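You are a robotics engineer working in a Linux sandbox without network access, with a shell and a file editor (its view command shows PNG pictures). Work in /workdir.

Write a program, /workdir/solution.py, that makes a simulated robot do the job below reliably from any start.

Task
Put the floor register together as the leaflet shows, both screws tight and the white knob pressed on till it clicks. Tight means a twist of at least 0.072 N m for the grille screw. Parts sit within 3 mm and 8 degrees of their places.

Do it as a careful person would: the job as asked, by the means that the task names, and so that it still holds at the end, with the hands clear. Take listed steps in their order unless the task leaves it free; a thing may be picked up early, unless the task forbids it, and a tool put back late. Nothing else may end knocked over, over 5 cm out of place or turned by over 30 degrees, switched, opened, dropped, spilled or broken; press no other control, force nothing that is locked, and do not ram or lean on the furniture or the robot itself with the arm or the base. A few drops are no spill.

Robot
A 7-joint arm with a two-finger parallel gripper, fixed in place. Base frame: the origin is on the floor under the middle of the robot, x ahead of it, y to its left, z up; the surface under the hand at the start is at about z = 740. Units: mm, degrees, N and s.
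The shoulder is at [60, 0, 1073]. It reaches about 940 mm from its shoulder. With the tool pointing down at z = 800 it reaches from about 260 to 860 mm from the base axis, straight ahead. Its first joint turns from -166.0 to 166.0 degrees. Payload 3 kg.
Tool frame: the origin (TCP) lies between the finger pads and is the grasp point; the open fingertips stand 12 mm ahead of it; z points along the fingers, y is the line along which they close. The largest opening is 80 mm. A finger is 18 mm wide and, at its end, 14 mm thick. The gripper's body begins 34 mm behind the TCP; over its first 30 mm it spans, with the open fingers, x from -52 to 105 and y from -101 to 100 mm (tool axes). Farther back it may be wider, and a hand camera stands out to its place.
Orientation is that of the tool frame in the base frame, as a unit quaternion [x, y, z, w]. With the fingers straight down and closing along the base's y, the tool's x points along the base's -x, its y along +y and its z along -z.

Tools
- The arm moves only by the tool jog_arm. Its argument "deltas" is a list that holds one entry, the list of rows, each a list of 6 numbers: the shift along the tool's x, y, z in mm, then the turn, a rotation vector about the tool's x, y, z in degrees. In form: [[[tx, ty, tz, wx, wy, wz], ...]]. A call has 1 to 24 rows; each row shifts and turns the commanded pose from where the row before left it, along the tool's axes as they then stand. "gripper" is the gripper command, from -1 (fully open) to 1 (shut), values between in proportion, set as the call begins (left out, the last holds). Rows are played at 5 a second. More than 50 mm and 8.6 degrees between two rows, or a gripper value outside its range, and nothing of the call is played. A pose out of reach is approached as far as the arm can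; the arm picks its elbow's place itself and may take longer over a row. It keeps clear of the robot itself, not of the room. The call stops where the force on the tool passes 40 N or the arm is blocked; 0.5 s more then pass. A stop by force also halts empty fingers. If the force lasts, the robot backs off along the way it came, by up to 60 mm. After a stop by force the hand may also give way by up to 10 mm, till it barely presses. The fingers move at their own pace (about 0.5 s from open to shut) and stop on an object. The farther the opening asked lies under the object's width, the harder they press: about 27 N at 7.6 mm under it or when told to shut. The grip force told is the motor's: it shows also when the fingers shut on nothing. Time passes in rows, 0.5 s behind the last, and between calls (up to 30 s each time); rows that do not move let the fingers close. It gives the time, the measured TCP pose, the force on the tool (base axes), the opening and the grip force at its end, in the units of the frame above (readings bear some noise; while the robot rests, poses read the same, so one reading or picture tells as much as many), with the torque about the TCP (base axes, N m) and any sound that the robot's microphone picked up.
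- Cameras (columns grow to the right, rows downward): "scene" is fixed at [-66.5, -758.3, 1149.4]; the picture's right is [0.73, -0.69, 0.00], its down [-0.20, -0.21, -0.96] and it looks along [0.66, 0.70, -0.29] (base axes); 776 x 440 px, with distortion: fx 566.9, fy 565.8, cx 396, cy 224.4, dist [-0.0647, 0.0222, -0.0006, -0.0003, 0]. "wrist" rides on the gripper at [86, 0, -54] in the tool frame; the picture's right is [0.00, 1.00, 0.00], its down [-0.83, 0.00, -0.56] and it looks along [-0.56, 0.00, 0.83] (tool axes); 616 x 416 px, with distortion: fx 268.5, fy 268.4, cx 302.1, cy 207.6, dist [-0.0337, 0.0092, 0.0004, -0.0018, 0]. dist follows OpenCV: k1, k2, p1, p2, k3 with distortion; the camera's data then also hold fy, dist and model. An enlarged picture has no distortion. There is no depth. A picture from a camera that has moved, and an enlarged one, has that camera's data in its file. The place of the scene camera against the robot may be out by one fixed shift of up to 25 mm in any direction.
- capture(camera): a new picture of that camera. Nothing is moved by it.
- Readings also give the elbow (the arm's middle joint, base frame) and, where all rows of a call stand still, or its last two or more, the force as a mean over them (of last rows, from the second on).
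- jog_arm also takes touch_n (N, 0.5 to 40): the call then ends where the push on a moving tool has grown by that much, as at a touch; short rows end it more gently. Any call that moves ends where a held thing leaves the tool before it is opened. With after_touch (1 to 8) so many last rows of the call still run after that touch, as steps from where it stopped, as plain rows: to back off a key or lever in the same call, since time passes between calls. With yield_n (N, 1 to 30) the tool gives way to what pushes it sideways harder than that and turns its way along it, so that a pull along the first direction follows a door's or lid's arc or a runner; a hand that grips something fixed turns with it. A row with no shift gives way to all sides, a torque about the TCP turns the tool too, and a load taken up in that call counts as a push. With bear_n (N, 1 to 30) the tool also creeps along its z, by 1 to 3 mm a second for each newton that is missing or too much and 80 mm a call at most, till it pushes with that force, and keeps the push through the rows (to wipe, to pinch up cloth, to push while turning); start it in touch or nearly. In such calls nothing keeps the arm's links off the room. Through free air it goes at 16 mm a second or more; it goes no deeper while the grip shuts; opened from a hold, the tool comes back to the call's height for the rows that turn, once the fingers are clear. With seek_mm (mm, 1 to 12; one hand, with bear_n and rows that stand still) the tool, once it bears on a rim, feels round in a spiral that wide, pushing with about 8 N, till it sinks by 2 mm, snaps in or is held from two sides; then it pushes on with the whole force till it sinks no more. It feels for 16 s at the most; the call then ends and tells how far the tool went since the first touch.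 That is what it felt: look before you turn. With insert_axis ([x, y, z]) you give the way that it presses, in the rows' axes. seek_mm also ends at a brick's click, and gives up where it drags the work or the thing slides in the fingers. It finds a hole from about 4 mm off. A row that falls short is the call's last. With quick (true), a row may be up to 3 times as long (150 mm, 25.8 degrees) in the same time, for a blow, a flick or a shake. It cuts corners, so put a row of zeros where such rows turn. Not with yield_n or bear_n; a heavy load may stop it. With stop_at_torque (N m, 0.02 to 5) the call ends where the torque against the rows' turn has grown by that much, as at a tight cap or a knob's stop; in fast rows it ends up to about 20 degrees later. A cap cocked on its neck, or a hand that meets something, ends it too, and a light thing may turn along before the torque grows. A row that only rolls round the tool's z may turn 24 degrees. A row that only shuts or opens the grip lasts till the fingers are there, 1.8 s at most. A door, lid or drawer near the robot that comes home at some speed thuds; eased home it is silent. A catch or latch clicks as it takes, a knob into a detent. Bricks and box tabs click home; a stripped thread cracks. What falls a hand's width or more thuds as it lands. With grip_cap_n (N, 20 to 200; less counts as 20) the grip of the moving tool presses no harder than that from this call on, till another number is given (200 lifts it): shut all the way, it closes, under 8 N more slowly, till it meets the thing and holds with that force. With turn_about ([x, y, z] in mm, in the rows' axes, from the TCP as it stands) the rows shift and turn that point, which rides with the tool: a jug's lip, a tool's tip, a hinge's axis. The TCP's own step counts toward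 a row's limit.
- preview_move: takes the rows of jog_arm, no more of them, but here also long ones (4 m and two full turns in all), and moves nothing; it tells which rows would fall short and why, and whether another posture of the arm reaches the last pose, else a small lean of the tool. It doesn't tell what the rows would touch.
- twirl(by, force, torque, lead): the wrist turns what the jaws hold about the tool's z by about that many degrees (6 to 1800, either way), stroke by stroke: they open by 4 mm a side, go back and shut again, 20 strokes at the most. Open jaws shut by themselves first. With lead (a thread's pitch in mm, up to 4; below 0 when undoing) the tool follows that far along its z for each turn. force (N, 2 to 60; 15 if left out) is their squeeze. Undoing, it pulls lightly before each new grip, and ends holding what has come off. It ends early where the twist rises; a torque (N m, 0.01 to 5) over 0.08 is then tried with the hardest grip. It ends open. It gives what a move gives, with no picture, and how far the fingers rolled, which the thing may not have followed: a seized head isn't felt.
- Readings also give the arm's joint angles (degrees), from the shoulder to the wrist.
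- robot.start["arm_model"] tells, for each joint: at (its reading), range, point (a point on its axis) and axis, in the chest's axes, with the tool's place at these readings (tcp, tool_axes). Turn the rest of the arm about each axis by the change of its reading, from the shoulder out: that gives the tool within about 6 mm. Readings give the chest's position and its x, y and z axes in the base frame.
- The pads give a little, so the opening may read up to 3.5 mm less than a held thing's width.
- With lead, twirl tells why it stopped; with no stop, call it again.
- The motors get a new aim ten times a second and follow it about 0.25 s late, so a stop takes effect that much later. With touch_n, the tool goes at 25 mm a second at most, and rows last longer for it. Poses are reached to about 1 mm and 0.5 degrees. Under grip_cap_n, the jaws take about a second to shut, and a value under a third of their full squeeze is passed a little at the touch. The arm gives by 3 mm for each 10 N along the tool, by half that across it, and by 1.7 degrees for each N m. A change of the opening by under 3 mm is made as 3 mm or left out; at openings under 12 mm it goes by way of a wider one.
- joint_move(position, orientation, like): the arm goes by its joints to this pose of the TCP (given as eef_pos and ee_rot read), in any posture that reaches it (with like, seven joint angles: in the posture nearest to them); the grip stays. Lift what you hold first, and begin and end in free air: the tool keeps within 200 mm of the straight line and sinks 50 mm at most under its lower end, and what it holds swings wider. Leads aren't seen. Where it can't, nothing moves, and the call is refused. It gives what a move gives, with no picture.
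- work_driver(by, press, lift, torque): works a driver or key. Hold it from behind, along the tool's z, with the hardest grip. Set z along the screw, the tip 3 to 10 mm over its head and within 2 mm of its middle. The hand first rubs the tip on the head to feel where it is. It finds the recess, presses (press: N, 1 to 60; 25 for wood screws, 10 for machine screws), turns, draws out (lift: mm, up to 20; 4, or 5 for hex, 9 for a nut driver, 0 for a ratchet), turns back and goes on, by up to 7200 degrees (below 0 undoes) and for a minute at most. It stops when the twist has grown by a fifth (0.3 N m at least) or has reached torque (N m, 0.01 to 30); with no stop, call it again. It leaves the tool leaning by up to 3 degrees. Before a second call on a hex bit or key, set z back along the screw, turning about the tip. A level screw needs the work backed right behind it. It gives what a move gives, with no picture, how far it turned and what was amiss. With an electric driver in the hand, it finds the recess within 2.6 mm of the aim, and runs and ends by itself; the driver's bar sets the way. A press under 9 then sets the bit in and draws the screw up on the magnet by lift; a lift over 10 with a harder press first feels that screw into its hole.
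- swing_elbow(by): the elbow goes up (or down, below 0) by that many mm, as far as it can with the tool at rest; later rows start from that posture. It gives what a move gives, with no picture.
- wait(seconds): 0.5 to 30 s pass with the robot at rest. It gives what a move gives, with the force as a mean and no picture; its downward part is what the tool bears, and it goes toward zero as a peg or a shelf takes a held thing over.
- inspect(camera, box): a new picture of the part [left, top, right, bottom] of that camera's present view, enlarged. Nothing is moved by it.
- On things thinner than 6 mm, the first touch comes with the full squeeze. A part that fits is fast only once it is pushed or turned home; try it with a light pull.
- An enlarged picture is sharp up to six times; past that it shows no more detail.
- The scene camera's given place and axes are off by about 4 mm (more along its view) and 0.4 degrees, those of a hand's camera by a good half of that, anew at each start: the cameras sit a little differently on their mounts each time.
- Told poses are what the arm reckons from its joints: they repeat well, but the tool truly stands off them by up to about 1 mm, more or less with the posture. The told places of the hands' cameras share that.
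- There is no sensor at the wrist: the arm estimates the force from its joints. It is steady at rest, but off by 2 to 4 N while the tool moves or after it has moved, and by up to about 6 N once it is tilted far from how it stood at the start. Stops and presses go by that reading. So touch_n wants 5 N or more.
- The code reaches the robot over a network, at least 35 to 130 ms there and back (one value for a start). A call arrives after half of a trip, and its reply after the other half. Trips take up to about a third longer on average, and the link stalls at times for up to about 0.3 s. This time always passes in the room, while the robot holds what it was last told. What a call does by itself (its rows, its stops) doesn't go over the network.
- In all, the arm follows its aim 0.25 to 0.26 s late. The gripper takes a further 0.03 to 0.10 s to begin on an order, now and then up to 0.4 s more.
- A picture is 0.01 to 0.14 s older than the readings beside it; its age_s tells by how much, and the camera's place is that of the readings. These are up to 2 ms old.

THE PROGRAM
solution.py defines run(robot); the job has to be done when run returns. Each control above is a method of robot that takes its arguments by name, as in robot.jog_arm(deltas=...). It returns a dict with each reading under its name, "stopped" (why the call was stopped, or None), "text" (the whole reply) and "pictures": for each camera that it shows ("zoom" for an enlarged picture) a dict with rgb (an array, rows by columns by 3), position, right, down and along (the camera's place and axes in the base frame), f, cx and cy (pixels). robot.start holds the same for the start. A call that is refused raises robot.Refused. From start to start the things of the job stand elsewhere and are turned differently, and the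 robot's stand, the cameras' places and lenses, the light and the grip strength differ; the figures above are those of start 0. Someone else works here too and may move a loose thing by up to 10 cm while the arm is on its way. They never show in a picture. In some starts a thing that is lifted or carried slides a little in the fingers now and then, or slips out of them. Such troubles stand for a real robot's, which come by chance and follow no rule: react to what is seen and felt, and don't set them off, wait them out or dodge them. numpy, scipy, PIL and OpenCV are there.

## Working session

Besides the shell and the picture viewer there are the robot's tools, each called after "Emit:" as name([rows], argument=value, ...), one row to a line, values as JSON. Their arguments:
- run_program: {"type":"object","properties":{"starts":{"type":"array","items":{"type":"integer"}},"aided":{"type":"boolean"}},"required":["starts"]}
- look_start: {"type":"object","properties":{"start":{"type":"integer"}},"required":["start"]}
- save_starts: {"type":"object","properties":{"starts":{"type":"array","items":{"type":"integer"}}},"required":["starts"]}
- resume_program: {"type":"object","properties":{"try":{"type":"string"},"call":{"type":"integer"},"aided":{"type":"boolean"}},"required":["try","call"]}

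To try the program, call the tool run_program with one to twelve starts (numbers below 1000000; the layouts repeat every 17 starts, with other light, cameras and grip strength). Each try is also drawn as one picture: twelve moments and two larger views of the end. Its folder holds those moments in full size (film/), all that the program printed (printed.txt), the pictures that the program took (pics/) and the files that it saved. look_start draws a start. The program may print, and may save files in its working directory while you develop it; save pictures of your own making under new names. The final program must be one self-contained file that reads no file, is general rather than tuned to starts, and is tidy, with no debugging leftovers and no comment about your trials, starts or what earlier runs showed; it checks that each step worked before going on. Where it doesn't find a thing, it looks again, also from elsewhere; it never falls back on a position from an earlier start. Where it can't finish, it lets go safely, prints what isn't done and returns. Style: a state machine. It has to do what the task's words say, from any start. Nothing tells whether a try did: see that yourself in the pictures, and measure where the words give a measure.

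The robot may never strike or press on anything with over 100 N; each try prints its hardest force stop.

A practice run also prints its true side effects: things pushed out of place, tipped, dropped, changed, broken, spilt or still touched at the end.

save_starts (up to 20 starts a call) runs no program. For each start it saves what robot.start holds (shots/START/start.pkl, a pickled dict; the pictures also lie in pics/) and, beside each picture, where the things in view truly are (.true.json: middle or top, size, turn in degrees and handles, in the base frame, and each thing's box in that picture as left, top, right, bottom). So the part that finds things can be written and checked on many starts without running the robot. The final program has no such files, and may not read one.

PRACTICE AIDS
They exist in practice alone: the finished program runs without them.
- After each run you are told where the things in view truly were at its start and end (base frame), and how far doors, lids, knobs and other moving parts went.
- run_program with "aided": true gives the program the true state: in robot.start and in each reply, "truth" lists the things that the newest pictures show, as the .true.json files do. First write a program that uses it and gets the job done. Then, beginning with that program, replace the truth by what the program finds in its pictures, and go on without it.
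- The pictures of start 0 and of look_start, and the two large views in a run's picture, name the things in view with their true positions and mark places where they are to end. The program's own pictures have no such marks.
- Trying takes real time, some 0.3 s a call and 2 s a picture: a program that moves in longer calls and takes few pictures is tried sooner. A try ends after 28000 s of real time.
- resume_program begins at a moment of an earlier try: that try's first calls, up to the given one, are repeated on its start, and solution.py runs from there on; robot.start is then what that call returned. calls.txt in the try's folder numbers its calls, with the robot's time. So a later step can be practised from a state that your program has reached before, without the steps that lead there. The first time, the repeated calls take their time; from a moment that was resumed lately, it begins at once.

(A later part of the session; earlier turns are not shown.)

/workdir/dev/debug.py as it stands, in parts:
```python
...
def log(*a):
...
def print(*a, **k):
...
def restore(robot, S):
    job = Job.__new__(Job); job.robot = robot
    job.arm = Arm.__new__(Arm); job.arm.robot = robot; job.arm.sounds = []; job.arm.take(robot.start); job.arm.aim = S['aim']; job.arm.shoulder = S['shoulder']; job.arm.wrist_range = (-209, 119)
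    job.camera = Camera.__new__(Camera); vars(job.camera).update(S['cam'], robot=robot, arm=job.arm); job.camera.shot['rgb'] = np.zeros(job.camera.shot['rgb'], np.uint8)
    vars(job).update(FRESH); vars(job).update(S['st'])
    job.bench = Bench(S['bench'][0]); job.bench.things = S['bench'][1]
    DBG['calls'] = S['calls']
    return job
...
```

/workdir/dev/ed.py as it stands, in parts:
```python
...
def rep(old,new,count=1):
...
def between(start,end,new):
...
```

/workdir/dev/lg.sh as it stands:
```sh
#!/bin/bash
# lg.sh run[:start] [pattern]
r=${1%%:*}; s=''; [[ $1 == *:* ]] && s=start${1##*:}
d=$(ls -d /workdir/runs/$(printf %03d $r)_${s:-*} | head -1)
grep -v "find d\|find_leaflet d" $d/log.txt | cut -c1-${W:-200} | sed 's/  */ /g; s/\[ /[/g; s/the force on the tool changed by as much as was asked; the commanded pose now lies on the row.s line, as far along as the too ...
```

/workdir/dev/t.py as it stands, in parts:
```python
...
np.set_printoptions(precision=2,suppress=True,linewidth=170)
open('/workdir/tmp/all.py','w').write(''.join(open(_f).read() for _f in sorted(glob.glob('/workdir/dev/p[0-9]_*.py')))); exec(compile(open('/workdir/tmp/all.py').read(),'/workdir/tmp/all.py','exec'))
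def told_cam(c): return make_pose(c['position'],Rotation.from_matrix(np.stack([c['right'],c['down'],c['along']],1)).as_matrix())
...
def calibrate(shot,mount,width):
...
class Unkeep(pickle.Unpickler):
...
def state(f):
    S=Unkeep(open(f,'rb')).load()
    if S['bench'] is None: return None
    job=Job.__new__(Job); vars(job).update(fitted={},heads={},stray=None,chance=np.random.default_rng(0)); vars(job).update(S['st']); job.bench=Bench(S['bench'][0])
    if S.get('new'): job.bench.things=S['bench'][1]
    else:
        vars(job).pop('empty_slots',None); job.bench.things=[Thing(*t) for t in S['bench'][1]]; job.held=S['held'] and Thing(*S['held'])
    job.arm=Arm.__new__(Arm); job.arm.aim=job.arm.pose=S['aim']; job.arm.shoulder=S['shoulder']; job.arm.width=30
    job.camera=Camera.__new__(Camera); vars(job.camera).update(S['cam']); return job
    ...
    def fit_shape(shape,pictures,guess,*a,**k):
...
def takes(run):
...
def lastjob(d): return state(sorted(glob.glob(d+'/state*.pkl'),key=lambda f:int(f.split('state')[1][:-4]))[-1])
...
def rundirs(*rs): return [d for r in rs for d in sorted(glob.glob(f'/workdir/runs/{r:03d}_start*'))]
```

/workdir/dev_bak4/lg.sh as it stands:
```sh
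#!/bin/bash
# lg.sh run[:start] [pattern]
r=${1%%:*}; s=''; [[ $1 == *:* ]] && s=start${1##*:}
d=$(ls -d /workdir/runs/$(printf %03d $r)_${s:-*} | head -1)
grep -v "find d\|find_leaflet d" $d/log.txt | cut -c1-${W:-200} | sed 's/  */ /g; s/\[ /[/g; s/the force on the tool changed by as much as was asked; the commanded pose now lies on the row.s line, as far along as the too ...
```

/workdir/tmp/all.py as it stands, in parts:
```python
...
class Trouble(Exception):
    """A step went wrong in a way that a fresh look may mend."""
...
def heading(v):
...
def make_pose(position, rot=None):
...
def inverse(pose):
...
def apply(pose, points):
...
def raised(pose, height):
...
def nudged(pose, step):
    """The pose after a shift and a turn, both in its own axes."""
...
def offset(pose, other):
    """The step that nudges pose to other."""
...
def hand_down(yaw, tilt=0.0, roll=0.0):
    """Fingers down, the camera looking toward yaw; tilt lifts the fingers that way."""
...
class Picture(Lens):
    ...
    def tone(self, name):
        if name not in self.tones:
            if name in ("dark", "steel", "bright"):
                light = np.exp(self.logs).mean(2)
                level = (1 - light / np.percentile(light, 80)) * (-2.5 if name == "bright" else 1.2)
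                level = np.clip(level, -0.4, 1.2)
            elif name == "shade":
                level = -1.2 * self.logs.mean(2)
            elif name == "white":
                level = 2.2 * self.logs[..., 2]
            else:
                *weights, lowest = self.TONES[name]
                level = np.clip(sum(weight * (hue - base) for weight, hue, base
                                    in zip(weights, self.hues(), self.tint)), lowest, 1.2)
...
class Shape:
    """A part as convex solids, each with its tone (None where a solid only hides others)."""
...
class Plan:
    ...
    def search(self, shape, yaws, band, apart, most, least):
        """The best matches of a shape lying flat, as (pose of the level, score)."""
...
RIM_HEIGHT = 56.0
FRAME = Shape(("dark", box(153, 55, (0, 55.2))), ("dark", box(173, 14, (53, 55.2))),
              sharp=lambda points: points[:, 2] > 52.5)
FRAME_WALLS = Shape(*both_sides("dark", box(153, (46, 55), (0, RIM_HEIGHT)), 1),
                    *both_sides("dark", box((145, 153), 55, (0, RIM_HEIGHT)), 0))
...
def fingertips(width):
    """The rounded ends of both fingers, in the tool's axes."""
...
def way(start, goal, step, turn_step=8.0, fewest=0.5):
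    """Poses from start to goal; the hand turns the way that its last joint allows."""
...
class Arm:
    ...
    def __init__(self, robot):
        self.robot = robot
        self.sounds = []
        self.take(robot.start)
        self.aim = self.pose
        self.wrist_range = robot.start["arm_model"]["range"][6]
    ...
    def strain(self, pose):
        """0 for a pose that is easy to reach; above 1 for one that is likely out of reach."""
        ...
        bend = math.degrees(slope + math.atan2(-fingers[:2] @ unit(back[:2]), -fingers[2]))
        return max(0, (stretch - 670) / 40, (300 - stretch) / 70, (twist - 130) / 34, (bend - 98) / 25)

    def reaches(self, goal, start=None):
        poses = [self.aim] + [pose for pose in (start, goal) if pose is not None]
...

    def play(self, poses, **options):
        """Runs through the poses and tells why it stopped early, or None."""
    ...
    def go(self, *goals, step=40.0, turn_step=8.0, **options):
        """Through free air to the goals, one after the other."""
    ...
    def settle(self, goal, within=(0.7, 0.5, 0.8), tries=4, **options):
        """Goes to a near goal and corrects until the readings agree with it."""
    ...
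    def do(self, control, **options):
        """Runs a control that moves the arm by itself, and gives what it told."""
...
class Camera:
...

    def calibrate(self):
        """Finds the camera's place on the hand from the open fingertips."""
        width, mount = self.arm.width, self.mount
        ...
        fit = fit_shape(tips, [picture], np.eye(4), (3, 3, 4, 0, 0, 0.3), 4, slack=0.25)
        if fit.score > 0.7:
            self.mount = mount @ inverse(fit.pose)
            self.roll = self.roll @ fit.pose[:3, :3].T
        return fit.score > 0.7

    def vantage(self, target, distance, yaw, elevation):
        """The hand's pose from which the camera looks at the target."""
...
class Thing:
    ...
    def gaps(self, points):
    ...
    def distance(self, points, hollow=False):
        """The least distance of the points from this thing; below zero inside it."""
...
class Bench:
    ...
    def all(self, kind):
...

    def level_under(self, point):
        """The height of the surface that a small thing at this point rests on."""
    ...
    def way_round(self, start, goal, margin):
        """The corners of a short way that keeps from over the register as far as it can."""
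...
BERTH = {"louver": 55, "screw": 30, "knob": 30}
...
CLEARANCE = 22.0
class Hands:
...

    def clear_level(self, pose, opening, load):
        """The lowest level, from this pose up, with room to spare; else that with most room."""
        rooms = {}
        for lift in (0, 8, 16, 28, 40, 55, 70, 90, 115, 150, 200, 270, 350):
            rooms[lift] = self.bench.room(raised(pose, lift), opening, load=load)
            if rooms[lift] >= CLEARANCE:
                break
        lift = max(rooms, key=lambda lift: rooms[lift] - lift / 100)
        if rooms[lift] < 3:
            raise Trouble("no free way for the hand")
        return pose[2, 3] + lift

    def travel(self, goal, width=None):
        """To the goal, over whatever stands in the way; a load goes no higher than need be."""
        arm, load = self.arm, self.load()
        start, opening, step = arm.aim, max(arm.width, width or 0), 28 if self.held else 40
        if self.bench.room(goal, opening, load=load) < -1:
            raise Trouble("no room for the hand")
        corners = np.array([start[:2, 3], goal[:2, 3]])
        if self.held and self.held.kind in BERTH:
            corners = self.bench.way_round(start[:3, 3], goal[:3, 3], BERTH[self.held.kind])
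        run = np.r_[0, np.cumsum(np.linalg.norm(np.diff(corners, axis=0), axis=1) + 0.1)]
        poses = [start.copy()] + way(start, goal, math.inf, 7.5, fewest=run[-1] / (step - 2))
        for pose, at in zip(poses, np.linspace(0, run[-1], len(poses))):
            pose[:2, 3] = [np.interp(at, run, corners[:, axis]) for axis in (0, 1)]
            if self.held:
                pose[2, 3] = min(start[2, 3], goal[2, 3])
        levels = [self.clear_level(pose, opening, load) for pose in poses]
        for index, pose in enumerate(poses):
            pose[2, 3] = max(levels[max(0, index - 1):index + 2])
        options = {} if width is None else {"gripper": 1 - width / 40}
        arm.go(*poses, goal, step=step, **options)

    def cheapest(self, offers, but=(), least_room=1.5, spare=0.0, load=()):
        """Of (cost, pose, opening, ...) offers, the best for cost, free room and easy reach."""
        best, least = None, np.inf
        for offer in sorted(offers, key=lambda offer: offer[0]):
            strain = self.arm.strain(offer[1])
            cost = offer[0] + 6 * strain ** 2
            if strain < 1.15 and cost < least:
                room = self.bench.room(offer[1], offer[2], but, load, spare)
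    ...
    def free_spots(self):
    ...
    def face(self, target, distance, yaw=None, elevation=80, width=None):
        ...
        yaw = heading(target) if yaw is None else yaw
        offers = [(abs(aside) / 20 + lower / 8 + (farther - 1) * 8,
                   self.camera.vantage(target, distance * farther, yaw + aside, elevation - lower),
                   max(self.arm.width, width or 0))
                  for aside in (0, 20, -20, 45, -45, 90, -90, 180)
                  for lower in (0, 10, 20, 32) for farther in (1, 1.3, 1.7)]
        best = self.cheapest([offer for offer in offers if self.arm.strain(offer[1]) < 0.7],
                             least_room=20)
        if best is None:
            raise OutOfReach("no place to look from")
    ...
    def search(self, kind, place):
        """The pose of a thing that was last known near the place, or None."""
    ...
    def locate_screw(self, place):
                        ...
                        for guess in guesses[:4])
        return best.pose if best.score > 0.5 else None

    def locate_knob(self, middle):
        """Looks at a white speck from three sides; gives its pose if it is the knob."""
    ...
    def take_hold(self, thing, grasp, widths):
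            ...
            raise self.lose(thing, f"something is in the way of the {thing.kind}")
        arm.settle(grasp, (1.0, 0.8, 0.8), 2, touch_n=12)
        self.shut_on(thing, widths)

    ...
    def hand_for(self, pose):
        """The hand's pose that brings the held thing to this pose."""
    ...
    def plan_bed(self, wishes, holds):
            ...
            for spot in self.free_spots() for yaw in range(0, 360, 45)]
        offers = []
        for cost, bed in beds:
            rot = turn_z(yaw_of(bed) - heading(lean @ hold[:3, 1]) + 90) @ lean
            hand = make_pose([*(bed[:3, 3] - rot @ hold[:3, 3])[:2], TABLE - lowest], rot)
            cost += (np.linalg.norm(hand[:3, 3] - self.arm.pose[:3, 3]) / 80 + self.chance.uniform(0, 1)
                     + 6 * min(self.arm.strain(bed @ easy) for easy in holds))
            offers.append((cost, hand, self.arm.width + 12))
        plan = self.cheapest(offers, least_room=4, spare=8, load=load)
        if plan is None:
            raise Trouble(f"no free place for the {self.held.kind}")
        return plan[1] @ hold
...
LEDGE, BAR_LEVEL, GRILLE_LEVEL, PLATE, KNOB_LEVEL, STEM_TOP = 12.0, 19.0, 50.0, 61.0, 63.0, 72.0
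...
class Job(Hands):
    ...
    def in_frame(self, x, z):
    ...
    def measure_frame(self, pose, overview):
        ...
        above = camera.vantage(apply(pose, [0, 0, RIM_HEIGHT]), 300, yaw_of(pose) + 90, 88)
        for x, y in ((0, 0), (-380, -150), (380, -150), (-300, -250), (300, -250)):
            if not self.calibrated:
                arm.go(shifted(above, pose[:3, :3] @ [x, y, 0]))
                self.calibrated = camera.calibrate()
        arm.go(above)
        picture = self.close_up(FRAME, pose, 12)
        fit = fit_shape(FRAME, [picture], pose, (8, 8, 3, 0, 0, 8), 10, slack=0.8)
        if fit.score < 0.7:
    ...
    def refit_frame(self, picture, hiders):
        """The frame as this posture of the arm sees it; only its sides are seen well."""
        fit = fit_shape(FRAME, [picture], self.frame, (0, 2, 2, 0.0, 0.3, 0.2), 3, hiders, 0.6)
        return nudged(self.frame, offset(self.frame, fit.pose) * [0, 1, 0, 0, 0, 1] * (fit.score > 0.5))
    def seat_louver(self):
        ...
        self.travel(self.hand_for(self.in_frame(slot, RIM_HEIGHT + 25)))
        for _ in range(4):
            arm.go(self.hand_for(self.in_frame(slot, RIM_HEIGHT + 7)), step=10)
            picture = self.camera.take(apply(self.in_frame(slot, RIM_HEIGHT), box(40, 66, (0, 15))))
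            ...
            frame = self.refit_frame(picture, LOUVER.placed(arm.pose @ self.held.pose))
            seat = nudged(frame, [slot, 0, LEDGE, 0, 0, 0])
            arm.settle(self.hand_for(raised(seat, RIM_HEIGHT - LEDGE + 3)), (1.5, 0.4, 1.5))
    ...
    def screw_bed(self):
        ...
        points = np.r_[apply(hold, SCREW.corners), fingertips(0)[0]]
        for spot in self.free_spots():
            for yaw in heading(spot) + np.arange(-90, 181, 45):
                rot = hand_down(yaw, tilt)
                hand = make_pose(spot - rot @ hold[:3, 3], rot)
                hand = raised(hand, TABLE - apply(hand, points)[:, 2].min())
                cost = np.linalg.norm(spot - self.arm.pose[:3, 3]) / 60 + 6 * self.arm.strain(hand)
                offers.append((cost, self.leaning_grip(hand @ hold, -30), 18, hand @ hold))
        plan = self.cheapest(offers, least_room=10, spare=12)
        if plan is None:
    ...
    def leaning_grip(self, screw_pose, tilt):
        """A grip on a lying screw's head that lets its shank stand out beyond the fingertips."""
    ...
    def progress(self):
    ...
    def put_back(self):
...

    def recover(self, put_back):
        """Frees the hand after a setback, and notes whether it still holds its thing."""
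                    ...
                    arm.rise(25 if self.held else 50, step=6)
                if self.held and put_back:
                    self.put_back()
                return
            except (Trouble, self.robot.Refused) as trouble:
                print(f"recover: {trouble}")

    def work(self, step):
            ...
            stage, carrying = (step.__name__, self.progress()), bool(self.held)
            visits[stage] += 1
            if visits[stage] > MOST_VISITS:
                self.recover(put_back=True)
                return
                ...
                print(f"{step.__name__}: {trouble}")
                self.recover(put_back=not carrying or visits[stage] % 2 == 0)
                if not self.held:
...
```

View /workdir/tmp/a.png

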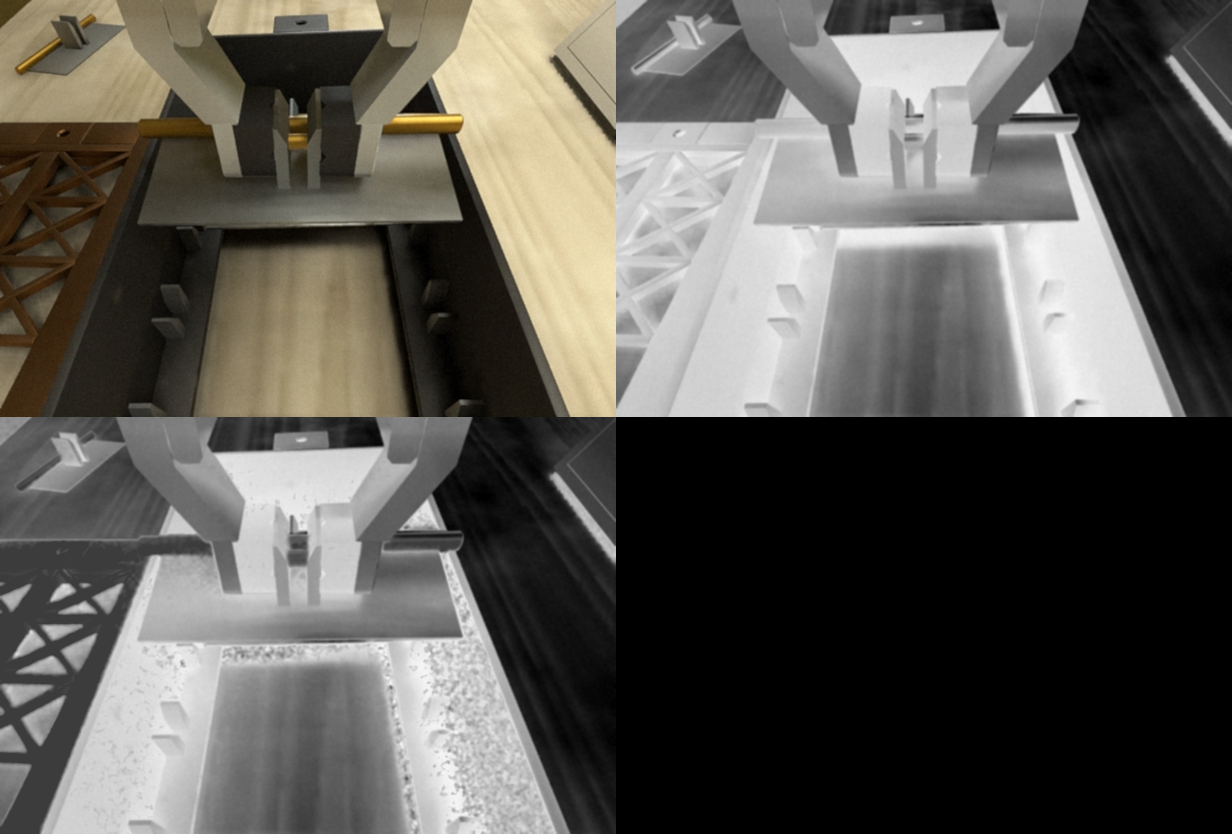

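```bash
cd /workdir && cat > tmp/e1.py <<'E'
exec(open('/workdir/dev/ed.py').read())
rep('''            elif name == "shade":
''','''            elif name == "black":
                level = self.tone("dark") - np.clip(self.tone("dark"), 0, 1) * np.clip(
                    cv2.GaussianBlur(self.tone("copper"), (0, 0), 1), 0, 1)
            elif name == "shade":
''')
rep('''FRAME_WALLS = Shape(''','''FRAME_RIM = Shape(*[("black", corners) for _, corners in FRAME.solids], sharp=FRAME.sharp)
FRAME_WALLS = Shape(''')
rep('''fit = fit_shape(FRAME, [picture], self.frame, (0, 2, 2, 0.0, 0.3, 0.2), 3, hiders, 0.6)''',
    '''fit = fit_shape(FRAME_RIM, [picture], self.frame, (0, 2, 0.5, 0, 0.3, 0.2), 3, hiders, 0.6)''')
rep('''fit = fit_shape(FRAME, [picture], pose, (8, 8, 3, 0, 0, 8), 10, slack=0.8)''','''fit = fit_shape(FRAME_RIM, [picture], pose, (8, 8, 3, 0, 0, 8), 10, slack=0.8)''')
rep('''        for _ in range(4):
            arm.go(self.hand_for(self.in_frame(slot, RIM_HEIGHT + 7)), step=10)''','''        for along, aside in ((0, 0), (0, 0), (1.5, 1), (-1.5, -1), (0, 2), (0, -2)):
            arm.go(self.hand_for(self.in_frame(slot, RIM_HEIGHT + 7)), step=10)''')
rep('''seat = nudged(frame, [slot, 0, LEDGE, 0, 0, 0])''','''seat = nudged(frame, [slot + along, aside, LEDGE, 0, 0, 0])''')
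E
python3 tmp/e1.py; cat > tmp/t1.py <<'E'
exec(open('/workdir/dev/t.py').read())
for d in rundirs(44,46):
    try: T=[p for p in takes(d) if p.step=='find_frame']
    except Exception as e: print(d,e); continue
    p=T[-1]; job=lastjob(d)
    o=[]
    for sh in (FRAME,FRAME_RIM):
        f=fit_shape(sh,[p],nudged(job.frame,[2,-3,0,0,0,1]),(8,8,3,0,0,8),10,slack=.8); o.append(np.r_[offset(job.frame,f.pose)[[0,1,2,5]],f.score])
    print(d[-8:],*o)
E
python3 tmp/t1.py; W=220 dev/lg.sh 46:148 | sed -n '/^\[9[5-9] /,/^\[11[0-9] /p' | head -30
```

```text
start136 [ 0.   -0.    0.22  0.    0.74] [-0.   -0.02  0.21 -0.01  0.96]
start137 [ 0.   -0.   -0.45 -0.    0.74] [ 0.   -0.02 -0.47 -0.01  0.94]
start138 [ 0.   -0.    0.45  0.    0.74] [ 0.   -0.03  0.48 -0.    0.96]
start139 [-0.   -0.   -0.05  0.    0.79] [ 0.   -0.   -0.08 -0.01  0.95]
start140 [ 0.   -0.    0.07  0.    0.82] [ 0.   -0.01  0.05 -0.    0.96]
start142 [ 0.   -0.    0.08  0.    0.73] [ 0.   -0.02  0.08 -0.    0.94]
start143 [ 0.   -0.   -0.01  0.    0.75] [ 0.   -0.03  0.01 -0.    0.93]
start144 [ 0.   -0.   -0.17 -0.    0.74] [ 0.   -0.05 -0.14 -0.    0.94]
start145 [ 0.   -0.    0.51  0.    0.74] [ 0.   -0.03  0.53 -0.    0.95]
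start146 [ 0.    0.   -0.1   0.    0.73] [ 0.   -0.04 -0.07 -0.    0.93]
start147 [ 0.   -0.    0.07  0.    0.76] [ 0.   -0.02  0.09 -0.    0.95]
start158 [ 0.   -0.   -0.05  0.    0.76] [ 0.   -0.02 -0.04 -0.    0.96]
start148 [ 0.   -0.   -0.38 -0.    0.74] [-0.   -0.02 -0.38 -0.    0.95]
start149 [ 0.   -0.    0.1   0.    0.74] [ 0.   -0.02  0.11 -0.    0.95]
start150 [-0.   -0.   -0.13  0.    0.73] [-0.   -0.03 -0.12 -0.    0.94]
start151 [ 0.   -0.    0.07 -0.    0.97] [-0.   -0.    0.07 -0.    0.98]
start152 [-0.   -0.    0.02  0.    0.73] [-0.   -0.03  0.01  0.    0.9 ]
start153 [ 0.    0.   -0.41 -0.    0.73] [ 0.   -0.04 -0.4   0.    0.92]
start154 [ 0.   -0.   -0.34  0.    0.73] [ 0.01 -0.02 -0.36 -0.    0.94]
start155 [-0.   -0.   -0.47  0.    0.74] [-0.   -0.04 -0.45 -0.    0.95]
start156 [ 0.    0.   -0.77 -0.    0.73] [ 0.   -0.04 -0.74 -0.    0.92]
start157 [ 0.   -0.    0.18 -0.    0.74] [ 0.   -0.03  0.19 -0.    0.95]
start159 [ 0.    0.    0.04 -0.    0.73] [-0.   -0.04  0.05  0.    0.92]
start160 [ 0.   -0.    0.02 -0.    0.74] [ 0.   -0.02  0.01 -0.    0.95]
[95 160s] STEP seat_louver
[100 170s] fit#43 ? check_hold[0.95, 0.95, 0.67, 0.66] d [0.03 0.04 0.02 0.09 -0. 0.05] score 0.95 n 104 at [545.81 90.58 802.42] -90.1
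[100 170s] held louver [-0.81 -0.04 18.18] x [57.3 -0.05 -0.1 ] y [-0.05 -57.3 -0.09]
[100 170s] fit#44 FRAME refit_frame d [0. 0.54 -2.18 0. 0.13 -0.1 ] score 0.70 n 86 at [546.29 49.22 737.82] -90.2
[101 171s] settle 1 miss [0.02 0.36 -0.58 0.23 -0.1 0.11] aim [0.02 0.36 -0.58] j [47. 23. -33. 136. 29. 27. -100.]
[102 173s] jog_arm {'touch_n': 10} -> stopped in row 6: touch [547.4 90.4 810.4] F [-1.9 
[102 173s] feel [-0. -0. -41.] True h 70.4 aim [0. 0. 0.] F [-1.9, 0.6, 0.8]
[105 175s] fit#45 ? check_hold[0.94, 0.68, 0.68, 0.02] d [-0.96 0.07 2.26 0.9 -0. 0.03] score 0.94 n 104 at [545.03 91.88 804.66] -90.2
[105 175s] held louver [-1.77 -0.1 15.93] x [57.3 -0.07 -0.1 ] y [-0.08 -57.29 -0.99]
[105 175s] fit#46 FRAME refit_frame d [0. 0.25 -2.17 0. 0.14 -0.08] score 0.64 n 85 at [546. 49.22 737.83] -90.2
[107 177s] settle 2 miss [0.18 -0.22 0.17 0.22 0.3 0.12] aim [-0.45 -1.01 -0.57] j [46. 23. -32. 136. 28. 28. -100.]
[108 179s] jog_arm {'touch_n': 10} -> stopped in row 5: touch [546.9 89.3 809.8] F [0.5 0
[108 179s] feel [-0. -0. -41.] True h 69.8 aim [0. 0. 0.] F [0.5, 0.4, 4.3]
[111 181s] fit#47 ? check_hold[0.93, 0.93, 0.7, 0.03] d [-0.09 0.12 0.61 0.06 0. 0. ] score 0.93 n 83 at [545.15 91.37 802.48] -90.2
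```

```bash
cd /workdir && grep -h "FRAME find_frame" runs/04[2346]_*/log.txt | grep -o "score [0-9.]*" | sort | uniq -c | tr '\n' ' '; echo; for k in "KNOB refit" "KNOB_FOOT\|check_hold" ; do :; done; python3 - <<'E'
import re,glob,collections
S=collections.defaultdict(list)
for f in glob.glob('/workdir/runs/046_*/log.txt')+glob.glob('/workdir/runs/044_*/log.txt'):
    step=''
    for l in open(f):
        m=re.search(r'STEP (\w+)',l)
        if m: step=m[1]
        m=re.search(r'fit#\d+ (\S+) ([\w<>]+).* score ([\d.]+)',l)
        if m and m[2] not in('find','<listcomp>'): S[step,m[1],m[2]].append(float(m[3]))
for k,v in S.items():
    v.sort(); print(k,len(v),v[:7],'med',v[len(v)//2])
E
```

```text
      1 score 0.00       1 score 0.07       1 score 0.08       1 score 0.13       1 score 0.31       1 score 0.38       1 score 0.39       1 score 0.42       2 score 0.45       3 score 0.49       1 score 0.50       1 score 0.51       1 score 0.52       1 score 0.53       1 score 0.64       1 score 0.66       1 score 0.75       2 score 0.76       4 score 0.77       1 score 0.80       1 score 0.81       2 score 0.82       2 score 0.83       1 score 0.85       1 score 0.86       1 score 0.88       1 score 0.89       4 score 0.90       3 score 0.91       6 score 0.92       1 score 0.93       8 score 0.94       2 score 0.95       2 score 0.96       2 score 0.98       3 score 0.99 
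('find_frame', 'FRAME', 'find_frame') 24 [0.77, 0.77, 0.81, 0.82, 0.88, 0.9, 0.9] med 0.92
('find_frame', '?', 'calibrate') 24 [0.72, 0.72, 0.75, 0.76, 0.77, 0.77, 0.78] med 0.79
('find_frame', 'FRAME', 'measure_frame') 24 [0.73, 0.73, 0.73, 0.73, 0.73, 0.73, 0.73] med 0.74
('look_round', 'LEAFLET', 'find_leaflet') 25 [0.56, 0.57, 0.58, 0.6, 0.6, 0.6, 0.61] med 0.62
('take_louver', 'LOUVER', 'refit') 179 [0.0, 0.02, 0.23, 0.33, 0.66, 0.66, 0.71] med 0.93
('find_stray', 'LOUVER', 'fit_long') 51 [0.15, 0.16, 0.17, 0.19, 0.21, 0.22, 0.23] med 0.32
('seat_louver', '?', 'check_hold') 253 [0.42, 0.43, 0.44, 0.44, 0.44, 0.45, 0.49] med 0.83
('seat_louver', 'FRAME', 'refit_frame') 246 [0.52, 0.53, 0.54, 0.55, 0.56, 0.58, 0.59] med 0.99
('seat_louver', 'LOUVER', 'louver_seated') 79 [0.6, 0.6, 0.67, 0.73, 0.73, 0.76, 0.76] med 0.88
('check_louvers', 'LOUVER', 'louver_seated') 85 [0.23, 0.26, 0.26, 0.35, 0.46, 0.5, 0.51] med 0.67
('take_bar', 'BAR', 'refit') 38 [0.58, 0.64, 0.71, 0.71, 0.71, 0.72, 0.72] med 0.75
('seat_bar', '?', 'check_hold') 21 [0.41, 0.45, 0.54, 0.62, 0.64, 0.65, 0.68] med 0.71
('seat_bar', 'FRAME', 'refit_frame') 19 [0.51, 0.55, 0.58, 0.67, 0.71, 0.72, 0.79] med 0.85
('check_bar', 'BAR_BACK', 'check_bar') 36 [0.74, 0.75, 0.75, 0.76, 0.76, 0.76, 0.76] med 0.79
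('clear_screws', 'SCREW', 'locate_screw') 36 [0.65, 0.7, 0.71, 0.84, 0.84, 0.86, 0.91] med 0.96
('take_grille', 'GRILLE_RIM', 'refit') 28 [0.91, 0.91, 0.91, 0.92, 0.92, 0.93, 0.93] med 0.97
('take_grille', 'GRILLE', 'refit') 28 [0.72, 0.72, 0.72, 0.72, 0.74, 0.74, 0.75] med 0.76
('seat_grille', '?', 'check_hold') 20 [0.38, 0.39, 0.4, 0.41, 0.42, 0.43, 0.44] med 0.46
('check_grille', 'GRILLE_RIM', 'check_grille') 33 [0.84, 0.98, 0.99, 0.99, 0.99, 0.99, 0.99] med 1.0
('take_screw', 'SCREW', 'locate_screw') 69 [0.45, 0.46, 0.47, 0.49, 0.49, 0.5, 0.52] med 0.96
('find_stray', 'SCREW', 'locate_screw') 41 [0.43, 0.43, 0.44, 0.44, 0.45, 0.47, 0.47] med 0.86
('take_screw', 'SCREW', 'refit') 35 [0.0, 0.65, 0.7, 0.72, 0.72, 0.72, 0.73] med 0.82
('insert_screw', 'HOLE', 'find_hole') 88 [0.56, 0.62, 0.73, 0.78, 0.81, 0.81, 0.83] med 0.95
('insert_screw', '?', 'check_hold') 55 [0.78, 0.81, 0.83, 0.83, 0.85, 0.86, 0.88] med 1.0
('run_in_screw', 'CROWN', 'measure_head') 16 [0.88, 0.89, 1.0, 1.0, 1.0, 1.0, 1.0] med 1.0
('take_driver', 'DRIVER_CAPS', 'refit') 34 [0.55, 0.57, 0.62, 0.63, 0.66, 0.67, 0.69] med 0.85
('find_stray', 'DRIVER_CAPS', 'fit_long') 13 [0.69, 0.73, 0.78, 0.79, 0.83, 0.83, 0.83] med 0.83
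('align_driver', 'BIT', 'measure_bit') 44 [0.64, 0.78, 0.87, 0.9, 0.91, 0.91, 0.91] med 0.97
('tighten_screw', 'HEAD', 'tighten_screw') 40 [0.68, 0.77, 0.82, 0.83, 0.84, 0.85, 0.85] med 0.98
('return_driver', 'DRIVER_CAPS', 'return_driver') 8 [0.56, 0.76, 0.78, 0.83, 0.86, 0.89, 0.91] med 0.86
('take_knob', 'KNOB', 'refit') 12 [0.88, 0.9, 0.91, 0.93, 0.93, 0.94, 0.94] med 0.94
('set_knob_on', '?', 'check_hold') 15 [0.73, 0.74, 0.74, 0.77, 0.79, 0.83, 0.86] med 0.88
('set_knob_on', 'STEM', 'set_knob_on') 15 [0.37, 0.46, 0.49, 0.52, 0.52, 0.53, 0.57] med 0.59
('find_stray', 'BAR', 'fit_long') 1 [0.72] med 0.72
('find_stray', 'GRILLE_RIM', 'fit_long') 18 [0.09, 0.11, 0.16, 0.16, 0.17, 0.18, 0.33] med 0.34
('find_stray', 'KNOB_BODY', 'locate_knob') 14 [0.34, 0.36, 0.37, 0.39, 0.4, 0.42, 0.46] med 0.46
('check_louver', 'LOUVER', 'louver_seated') 72 [0.64, 0.66, 0.67, 0.69, 0.69, 0.71, 0.73] med 0.88
('run_in_screw', 'HEAD', 'measure_head') 23 [0.61, 0.69, 0.72, 0.72, 0.72, 0.77, 0.8] med 0.87
('take_louver', 'LEAFLET', 'find_leaflet') 11 [0.57, 0.57, 0.59, 0.62, 0.62, 0.63, 0.63] med 0.63
('take_driver', 'LEAFLET', 'find_leaflet') 17 [0.62, 0.62, 0.63, 0.63, 0.63, 0.63, 0.64] med 0.66
```

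```bash
cd /workdir && cat > tmp/e1.py <<'E'
exec(open('/workdir/dev/ed.py').read())
# 1 reach
rep('''        self.sounds = []
''','''        self.sounds = []
        self.caution = 1.0
''')
rep('''        return max(0, (stretch - 670) / 40, (300 - stretch) / 70, (twist - 130) / 34, (bend - 98) / 25)
''','''        return self.caution * max(0, (stretch - 670) / 44, (300 - stretch) / 80, (twist - 125) / 31,
                                  (bend - 98) / 27)
''')
between('    def reaches(self, goal','    def play(','')
rep('strain < 1.15','strain < 1',0) if False else None
import glob
for f in glob.glob('/workdir/dev/p[0-9]_*.py'):
    s=open(f).read(); open(f,'w').write(s.replace('< 1.15','< 1'))
# travel via the middle
between('    def clear_level(self','    def cheapest(','''    def clear_level(self, pose, opening, load):
        """(level, room): the lowest level, from this pose up, with room to spare, or with most."""
        rooms = {}
        for lift in (0, 8, 16, 28, 40, 55, 70, 90, 115, 150, 200, 270, 350):
            rooms[lift] = self.bench.room(raised(pose, lift), opening, load=load)
            if rooms[lift] >= CLEARANCE:
                break
        lift = max(rooms, key=lambda lift: rooms[lift] - lift / 100)
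        return pose[2, 3] + lift, rooms[lift]

    def route(self, stops, opening, step):
        """(poses, least room) over whatever stands between the stops; a load goes no higher than need be."""
        poses, load = [stops[0].copy()], self.load()
        for start, goal in zip(stops, stops[1:]):
            corners = np.array([start[:2, 3], goal[:2, 3]])
            if self.held and self.held.kind in BERTH:
                corners = self.bench.way_round(start[:3, 3], goal[:3, 3], BERTH[self.held.kind])
            run = np.r_[0, np.cumsum(np.linalg.norm(np.diff(corners, axis=0), axis=1) + 0.1)]
            leg = way(start, goal, math.inf, 7.5, fewest=run[-1] / (step - 2))
            for pose, at in zip(leg, np.linspace(0, run[-1], len(leg) + 1)[1:]):
                pose[:2, 3] = [np.interp(at, run, corners[:, axis]) for axis in (0, 1)]
            poses += leg
        if self.held:
            for pose in poses:
                pose[2, 3] = min(stops[0][2, 3], stops[-1][2, 3])
        levels, rooms = zip(*[self.clear_level(pose, opening, load) for pose in poses])
        for index, pose in enumerate(poses):
            pose[2, 3] = max(levels[max(0, index - 1):index + 2])
        return poses, min(rooms[1:])

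    def open_air(self, pose):
        """This pose, moved to where nothing tall stands near."""
        x, _, z = apply(inverse(self.bench.pose), pose[:3, 3])
        return make_pose(self.bench.at(np.clip(x, -280, 280), -110, z), pose[:3, :3])

    def travel(self, goal, width=None):
        """To the goal; where something tall is in the way, the hand turns in the open."""
        arm = self.arm
        opening, step = max(arm.width, width or 0), 28 if self.held else 40
        if self.bench.room(goal, opening, load=self.load()) < -1:
            raise Trouble("no room for the hand")
        poses, room = self.route([arm.aim, goal], opening, step)
        if room < 10:
            detour = self.route([arm.aim, self.open_air(arm.aim), self.open_air(goal), goal], opening, step)
            poses, room = detour if detour[1] > room + 2 else (poses, room)
        if room < 2:
            raise Trouble("no free way for the hand")
        options = {} if width is None else {"gripper": 1 - width / 40}
        arm.go(*poses, goal, step=step, **options)

    def untangle(self):
        """After falling short of a pose: back to an easy posture, and plan with more care."""
        arm = self.arm
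        arm.caution = min(1.2 * arm.caution, 1.8)
        if self.bench and not self.held:
            place = self.open_air(raised(arm.aim, 220 - arm.height))[:3, 3]
            with contextlib.suppress(OutOfReach):
                self.travel(make_pose(place, hand_down(heading(place) + 45)))
        arm.do("swing_elbow", by=400)

''')
rep('''    def recover(self, put_back):''','''    def recover(self, trouble, put_back):''')
rep('''                if self.held and put_back:
                    self.put_back()
                return
            except (Trouble, self.robot.Refused) as trouble:
                print(f"recover: {trouble}")
''','''                if isinstance(trouble, OutOfReach):
                    self.untangle()
                if self.held and put_back:
                    self.put_back()
                return
            except (Trouble, self.robot.Refused) as further:
                print(f"recover: {further}")
                trouble = further
''')
rep('''self.recover(put_back=True)''','''self.recover(None, put_back=True)''')
rep('''self.recover(put_back=not carrying''','''self.recover(trouble, put_back=not carrying''')
rep('''            visits[stage] += 1
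''','''            if all(self.progress()[:4] != seen[1][:4] for seen in visits):
                self.arm.caution = 1.0
            visits[stage] += 1
''')
# 2
rep('''        arm.settle(grasp, (1.0, 0.8, 0.8), 2, touch_n=12)
''','''        with contextlib.suppress(Trouble):
            arm.settle(grasp, (1.0, 0.8, 0.8), 2, touch_n=12)
''')
# 3
rep('''        offers = [(abs(aside) / 20 + lower / 8 + (farther - 1) * 8,
                   self.camera.vantage(target, distance * farther, yaw + aside, elevation - lower),
                   max(self.arm.width, width or 0))
                  for aside in (0, 20, -20, 45, -45, 90, -90, 180)
                  for lower in (0, 10, 20, 32) for farther in (1, 1.3, 1.7)]
        best = self.cheapest([offer for offer in offers if self.arm.strain(offer[1]) < 0.7],
                             least_room=20)
''','''        offers = []
        for aside, lower, farther in itertools.product(
                (0, 20, -20, 45, -45, 90, -90, 135, -135, 180), (0, 10, 20, 32, -12), (1, 1.3, 1.7)):
            hand = self.camera.vantage(target, distance * farther, yaw + aside, elevation - lower)
            if self.arm.strain(hand) < 0.7:
                hidden = self.bench.hides(target, apply(hand, self.camera.mount[:3, 3]))
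                offers.append((abs(aside) / 20 + abs(lower) / 8 + (farther - 1) * 8 + 9 * hidden,
                               hand, max(self.arm.width, width or 0)))
        best = self.cheapest(offers, least_room=20)
''')
rep('''    def level_under(self, point):''','''    def hides(self, point, eye):
        """Whether the register or the leaflet stands in the line of sight to a point outside it."""
        sights = [thing.gaps(np.linspace(point, eye, 60)) for thing in self.things
                  if thing.kind in ("frame", "grille", "leaflet")]
        return any(gaps[0] > 0 and gaps.min() < min(gaps[0] - 1, 6) for gaps in sights)

    def level_under(self, point):''')
# 4
rep('''        return best.pose if best.score > 0.5 else None

    def locate_knob''','''        return best.pose if best.score > 0.6 else None

    def locate_knob''')
# 5
rep('''        for spot in self.free_spots():
            for yaw in heading(spot) + np.arange(-90, 181, 45):
''','''        for spot in self.free_spots():
            shade = max(0, 110 - min(thing.distance(spot[None]) for thing in self.bench.things
                                     if thing.kind in ("frame", "leaflet")))
            for yaw in heading(spot) + np.arange(-90, 181, 45):
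''')
rep('''                cost = np.linalg.norm(spot - self.arm.pose[:3, 3]) / 60 + 6 * self.arm.strain(hand)
                offers.append((cost, self.leaning_grip(hand @ hold, -30), 18, hand @ hold))
''','''                cost = np.linalg.norm(spot - self.arm.pose[:3, 3]) / 60 + 6 * self.arm.strain(hand) + shade / 8
                if cost < 14 and self.bench.room(hand, 30, spare=12) > 10:
                    offers.append((cost, self.leaning_grip(hand @ hold, -30), 18, hand @ hold))
''')
# calibrate
rep('''    def calibrate(self):
        """Finds the camera's place on the hand from the open fingertips."""''','''    def calibrate(self, least):
        """Finds the camera's place on the hand from the open fingertips; tells whether it did."""''')
rep('''        if fit.score > 0.7:
            self.mount''','''        if fit.score > least:
            self.mount''')
rep('''        return fit.score > 0.7
''','''        return fit.score > least
''')
rep('''        for x, y in ((0, 0), (-380, -150), (380, -150), (-300, -250), (300, -250)):''','''        for x, y, least in ((0, 0, 0.7), (-380, -150, 0.68), (380, -150, 0.65), (-300, -250, 0.6), (0, 0, 0.5)):''')
rep('''camera.calibrate()''','''camera.calibrate(least)''')
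rep('''job.arm.sounds = [];''','''job.arm.sounds = []; job.arm.caution = 1.0;''')
E
python3 tmp/e1.py; sed -i 's/job.arm.width=30/job.arm.width=30; job.arm.caution=1.0/' dev/t.py; python3 dev/lint.py | grep -v "unused local"; W=230 dev/lg.sh 46:156 | sed -n '/^\[54[0-9] /,/^\[56[0-9] /p' | head -20;  W=230 dev/lg.sh 46:154 "depth\|insert_screw\|held screw\|HOLE" | head -70
```

```text
undefined log in insert_screw
undefined log in measure_bit
undefined log in drive
undefined log in set_knob_on
used once: []
unknown attrs: {'TONES'}
long lines 7 of 2363
[540 1156s] twirl {'by': np.float64(439.9999999999998), 'force': 15} -> None [535.2 -234.7 812.9] F [-1.8 0.5 2.5] w 15.1 ... mean force: [-1.92, 0.46, 2.5] | torque: [0.02, -0.18, 0.08] | finger_force: 0.0 | joint angle
[541 1157s] grip 24 -> 24.1 0.1
[546 1165s] fit#113 CROWN measure_head[1.0, 1.0, 1.0] d [-1.2 2.46 1.21 0. 0. 0. ] score 1.00 n 54 at [533.82 -233.64 804.2 ] 0.0
[546 1165s] STEP take_driver
[549 1169s] fit#114 DRIVER_CAPS refit d [-2.27 -0.79 -0. -0. 0. 0.7 ] score 0.62 n 111 at [61.35 -433.65 756.29] -114.3
[551 1172s] TROUBLE take_driver the arm did not reach its pose
[551 1172s] PRINT take_driver: the arm did not reach its pose
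[553 1176s] STEP take_driver
[556 1183s] fit#115 DRIVER_CAPS refit d [2.32 1.14 0. 0. -0. -1.01] score 0.86 n 66 at [61.44 -436.23 756.22] -115.3
[560 1193s] feel [-0. -0. -57.] False h 19.5 aim [-1.3 0.77 -0.14] F [-2.4, -0.7, 1.5]
[630 1178s] STEP insert_screw
[637 1194s] fit#103 HOLE find_hole[0.98, 0.98, 0.98] d [1.17 1.8 0. 0. 0. 0. ] score 0.98 n 85 at [544.2 -111.85 801. ] 0.0
[641 1200s] held screw [-3.11 0.01 9.75] x [-2.02 0.11 57.26] y [-0. -57.3 0.11]
[641 1200s] fit#105 HOLE find_hole[0.89, 0.89, 0.89] d [1.08 1.86 0. 0. 0. 0. ] score 0.89 n 61 at [544.11 -111.79 801. ] 0.0
[645 1206s] depth 6.173792237572798 [0.49 0.08 -6.17]
[648 1210s] held screw [-2.86 0.21 9.45] x [-2.41 0.2 57.25] y [-0.01 -57.3 0.2 ]
[648 1210s] fit#107 HOLE find_hole[0.89, 0.89, 0.89] d [1.23 2.17 0. 0. 0. 0. ] score 0.89 n 61 at [544.25 -111.48 801. ] 0.0
[650 1214s] depth 4.656869063733666 [0.08 0.69 -4.66]
[653 1217s] held screw [-2.63 -0.04 9.04] x [-2.74 0.09 57.23] y [-0. -57.3 0.09]
[653 1217s] fit#109 HOLE find_hole[0.9, 0.9, 0.9] d [1.07 1.82 0. 0. 0. 0. ] score 0.90 n 61 at [544.1 -111.83 801. ] 0.0
[656 1223s] depth 8.761642761929124 [0.49 -1.22 -8.76]
[659 1226s] held screw [-2.87 0.1 10.57] x [-1.72 0.27 57.27] y [-0.01 -57.3 0.27]
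[659 1226s] fit#111 HOLE find_hole[0.89, 0.89, 0.89] d [1.15 1.44 0. 0. 0. 0. ] score 0.89 n 61 at [544.18 -112.2 801. ] 0.0
[662 1232s] depth 5.854082760237361 [0.05 1.08 -5.85]
[665 1234s] held screw [-1.69 0.07 9.51] x [-5.03 0.17 57.08] y [-0. -57.3 0.17]
[665 1234s] fit#113 HOLE find_hole[0.98, 0.98, 0.98] d [0.81 1.39 0. 0. 0. 0. ] score 0.98 n 61 at [543.83 -112.26 801. ] 0.0
[667 1238s] depth -0.08242100728250534 [0.45 -1.91 0.08]
[670 1240s] held screw [-2.07 -0.04 9.44] x [-4.89 0.14 57.09] y [0. -57.3 0.14]
[670 1240s] fit#115 HOLE find_hole[0.89, 0.89, 0.89] d [0.95 1.29 0. 0. 0. 0. ] score 0.89 n 62 at [543.97 -112.36 801. ] 0.0
[676 1250s] depth 4.783335709083076 [-0.28 1.97 -4.78]
[676 1250s] TROUBLE insert_screw the screw does not go into its hole
[676 1250s] PRINT insert_screw: the screw does not go into its hole
[678 1253s] STEP insert_screw
[683 1262s] fit#116 HOLE find_hole[0.99, 0.99, 0.99] d [1.1 1.46 0. 0. 0. 0. ] score 0.99 n 87 at [544.12 -112.19 801. ] 0.0
[687 1267s] held screw [1.28 0.21 7.03] x [-8.55 -0.39 56.66] y [0.05 -57.3 -0.38]
[687 1267s] fit#118 HOLE find_hole[0.9, 0.9, 0.9] d [1.1 1.71 0. 0. 0. 0. ] score 0.90 n 61 at [544.13 -111.94 801. ] 0.0
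[690 1273s] depth 7.7592830459890365 [0.07 0.16 -7.76]
[693 1276s] held screw [3.8 0.13 9.82] x [-17.53 -0.72 54.55] y [0.13 -57.3 -0.72]
[693 1276s] fit#120 HOLE find_hole[0.62, 0.62, 0.6] d [1.9 0.82 0. 0. 0. 0. ] score 0.62 n 63 at [544.92 -112.83 801. ] 0.0
[699 1285s] depth 0.48571240120918446 [0.4 0.85 -0.49]
[702 1287s] held screw [4.43 0.01 9.77] x [-24.96 -0.44 51.57] y [0.03 -57.3 -0.48]
[702 1287s] fit#122 HOLE find_hole[0.56, 0.55, 0.53] d [1.01 2.86 0. 0. 0. 0. ] score 0.56 n 66 at [544.03 -113.29 801. ] 0.0
[702 1287s] TROUBLE insert_screw the screw's hole is not in sight
[702 1287s] PRINT insert_screw: the screw's hole is not in sight
[741 1368s] STEP insert_screw
[747 1380s] fit#127 HOLE find_hole[0.96, 0.96, 0.96] d [1.4 0.68 0. 0. 0. 0. ] score 0.96 n 85 at [543.89 -112.45 801. ] 0.0
[751 1385s] held screw [-3.29 0.27 10.19] x [-0.69 0.01 57.3 ] y [-0. -57.3 0.01]
[751 1385s] fit#129 HOLE find_hole[0.92, 0.92, 0.92] d [1.42 0.82 0. 0. 0. 0. ] score 0.92 n 61 at [543.91 -112.31 801. ] 0.0
[757 1396s] depth 11.030990289962801 [0.33 0.4 -11.03]
[811 1598s] STEP insert_screw
[817 1614s] fit#136 HOLE find_hole[0.93, 0.93, 0.92] d [0.85 -1.49 0. 0. 0. 0. ] score 0.93 n 85 at [544.53 211.37 801. ] 0.0
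[821 1620s] held screw [-3.61 0.08 9.96] x [0.75 -0.18 57.29] y [-0. -57.3 -0.18]
[821 1620s] fit#138 HOLE find_hole[0.97, 0.97, 0.4] d [1.04 -1.67 0. 0. 0. 0. ] score 0.97 n 61 at [544.73 211.19 801. ] 0.0
[824 1626s] depth 11.893501168996636 [-0.05 0.56 -11.89]
```

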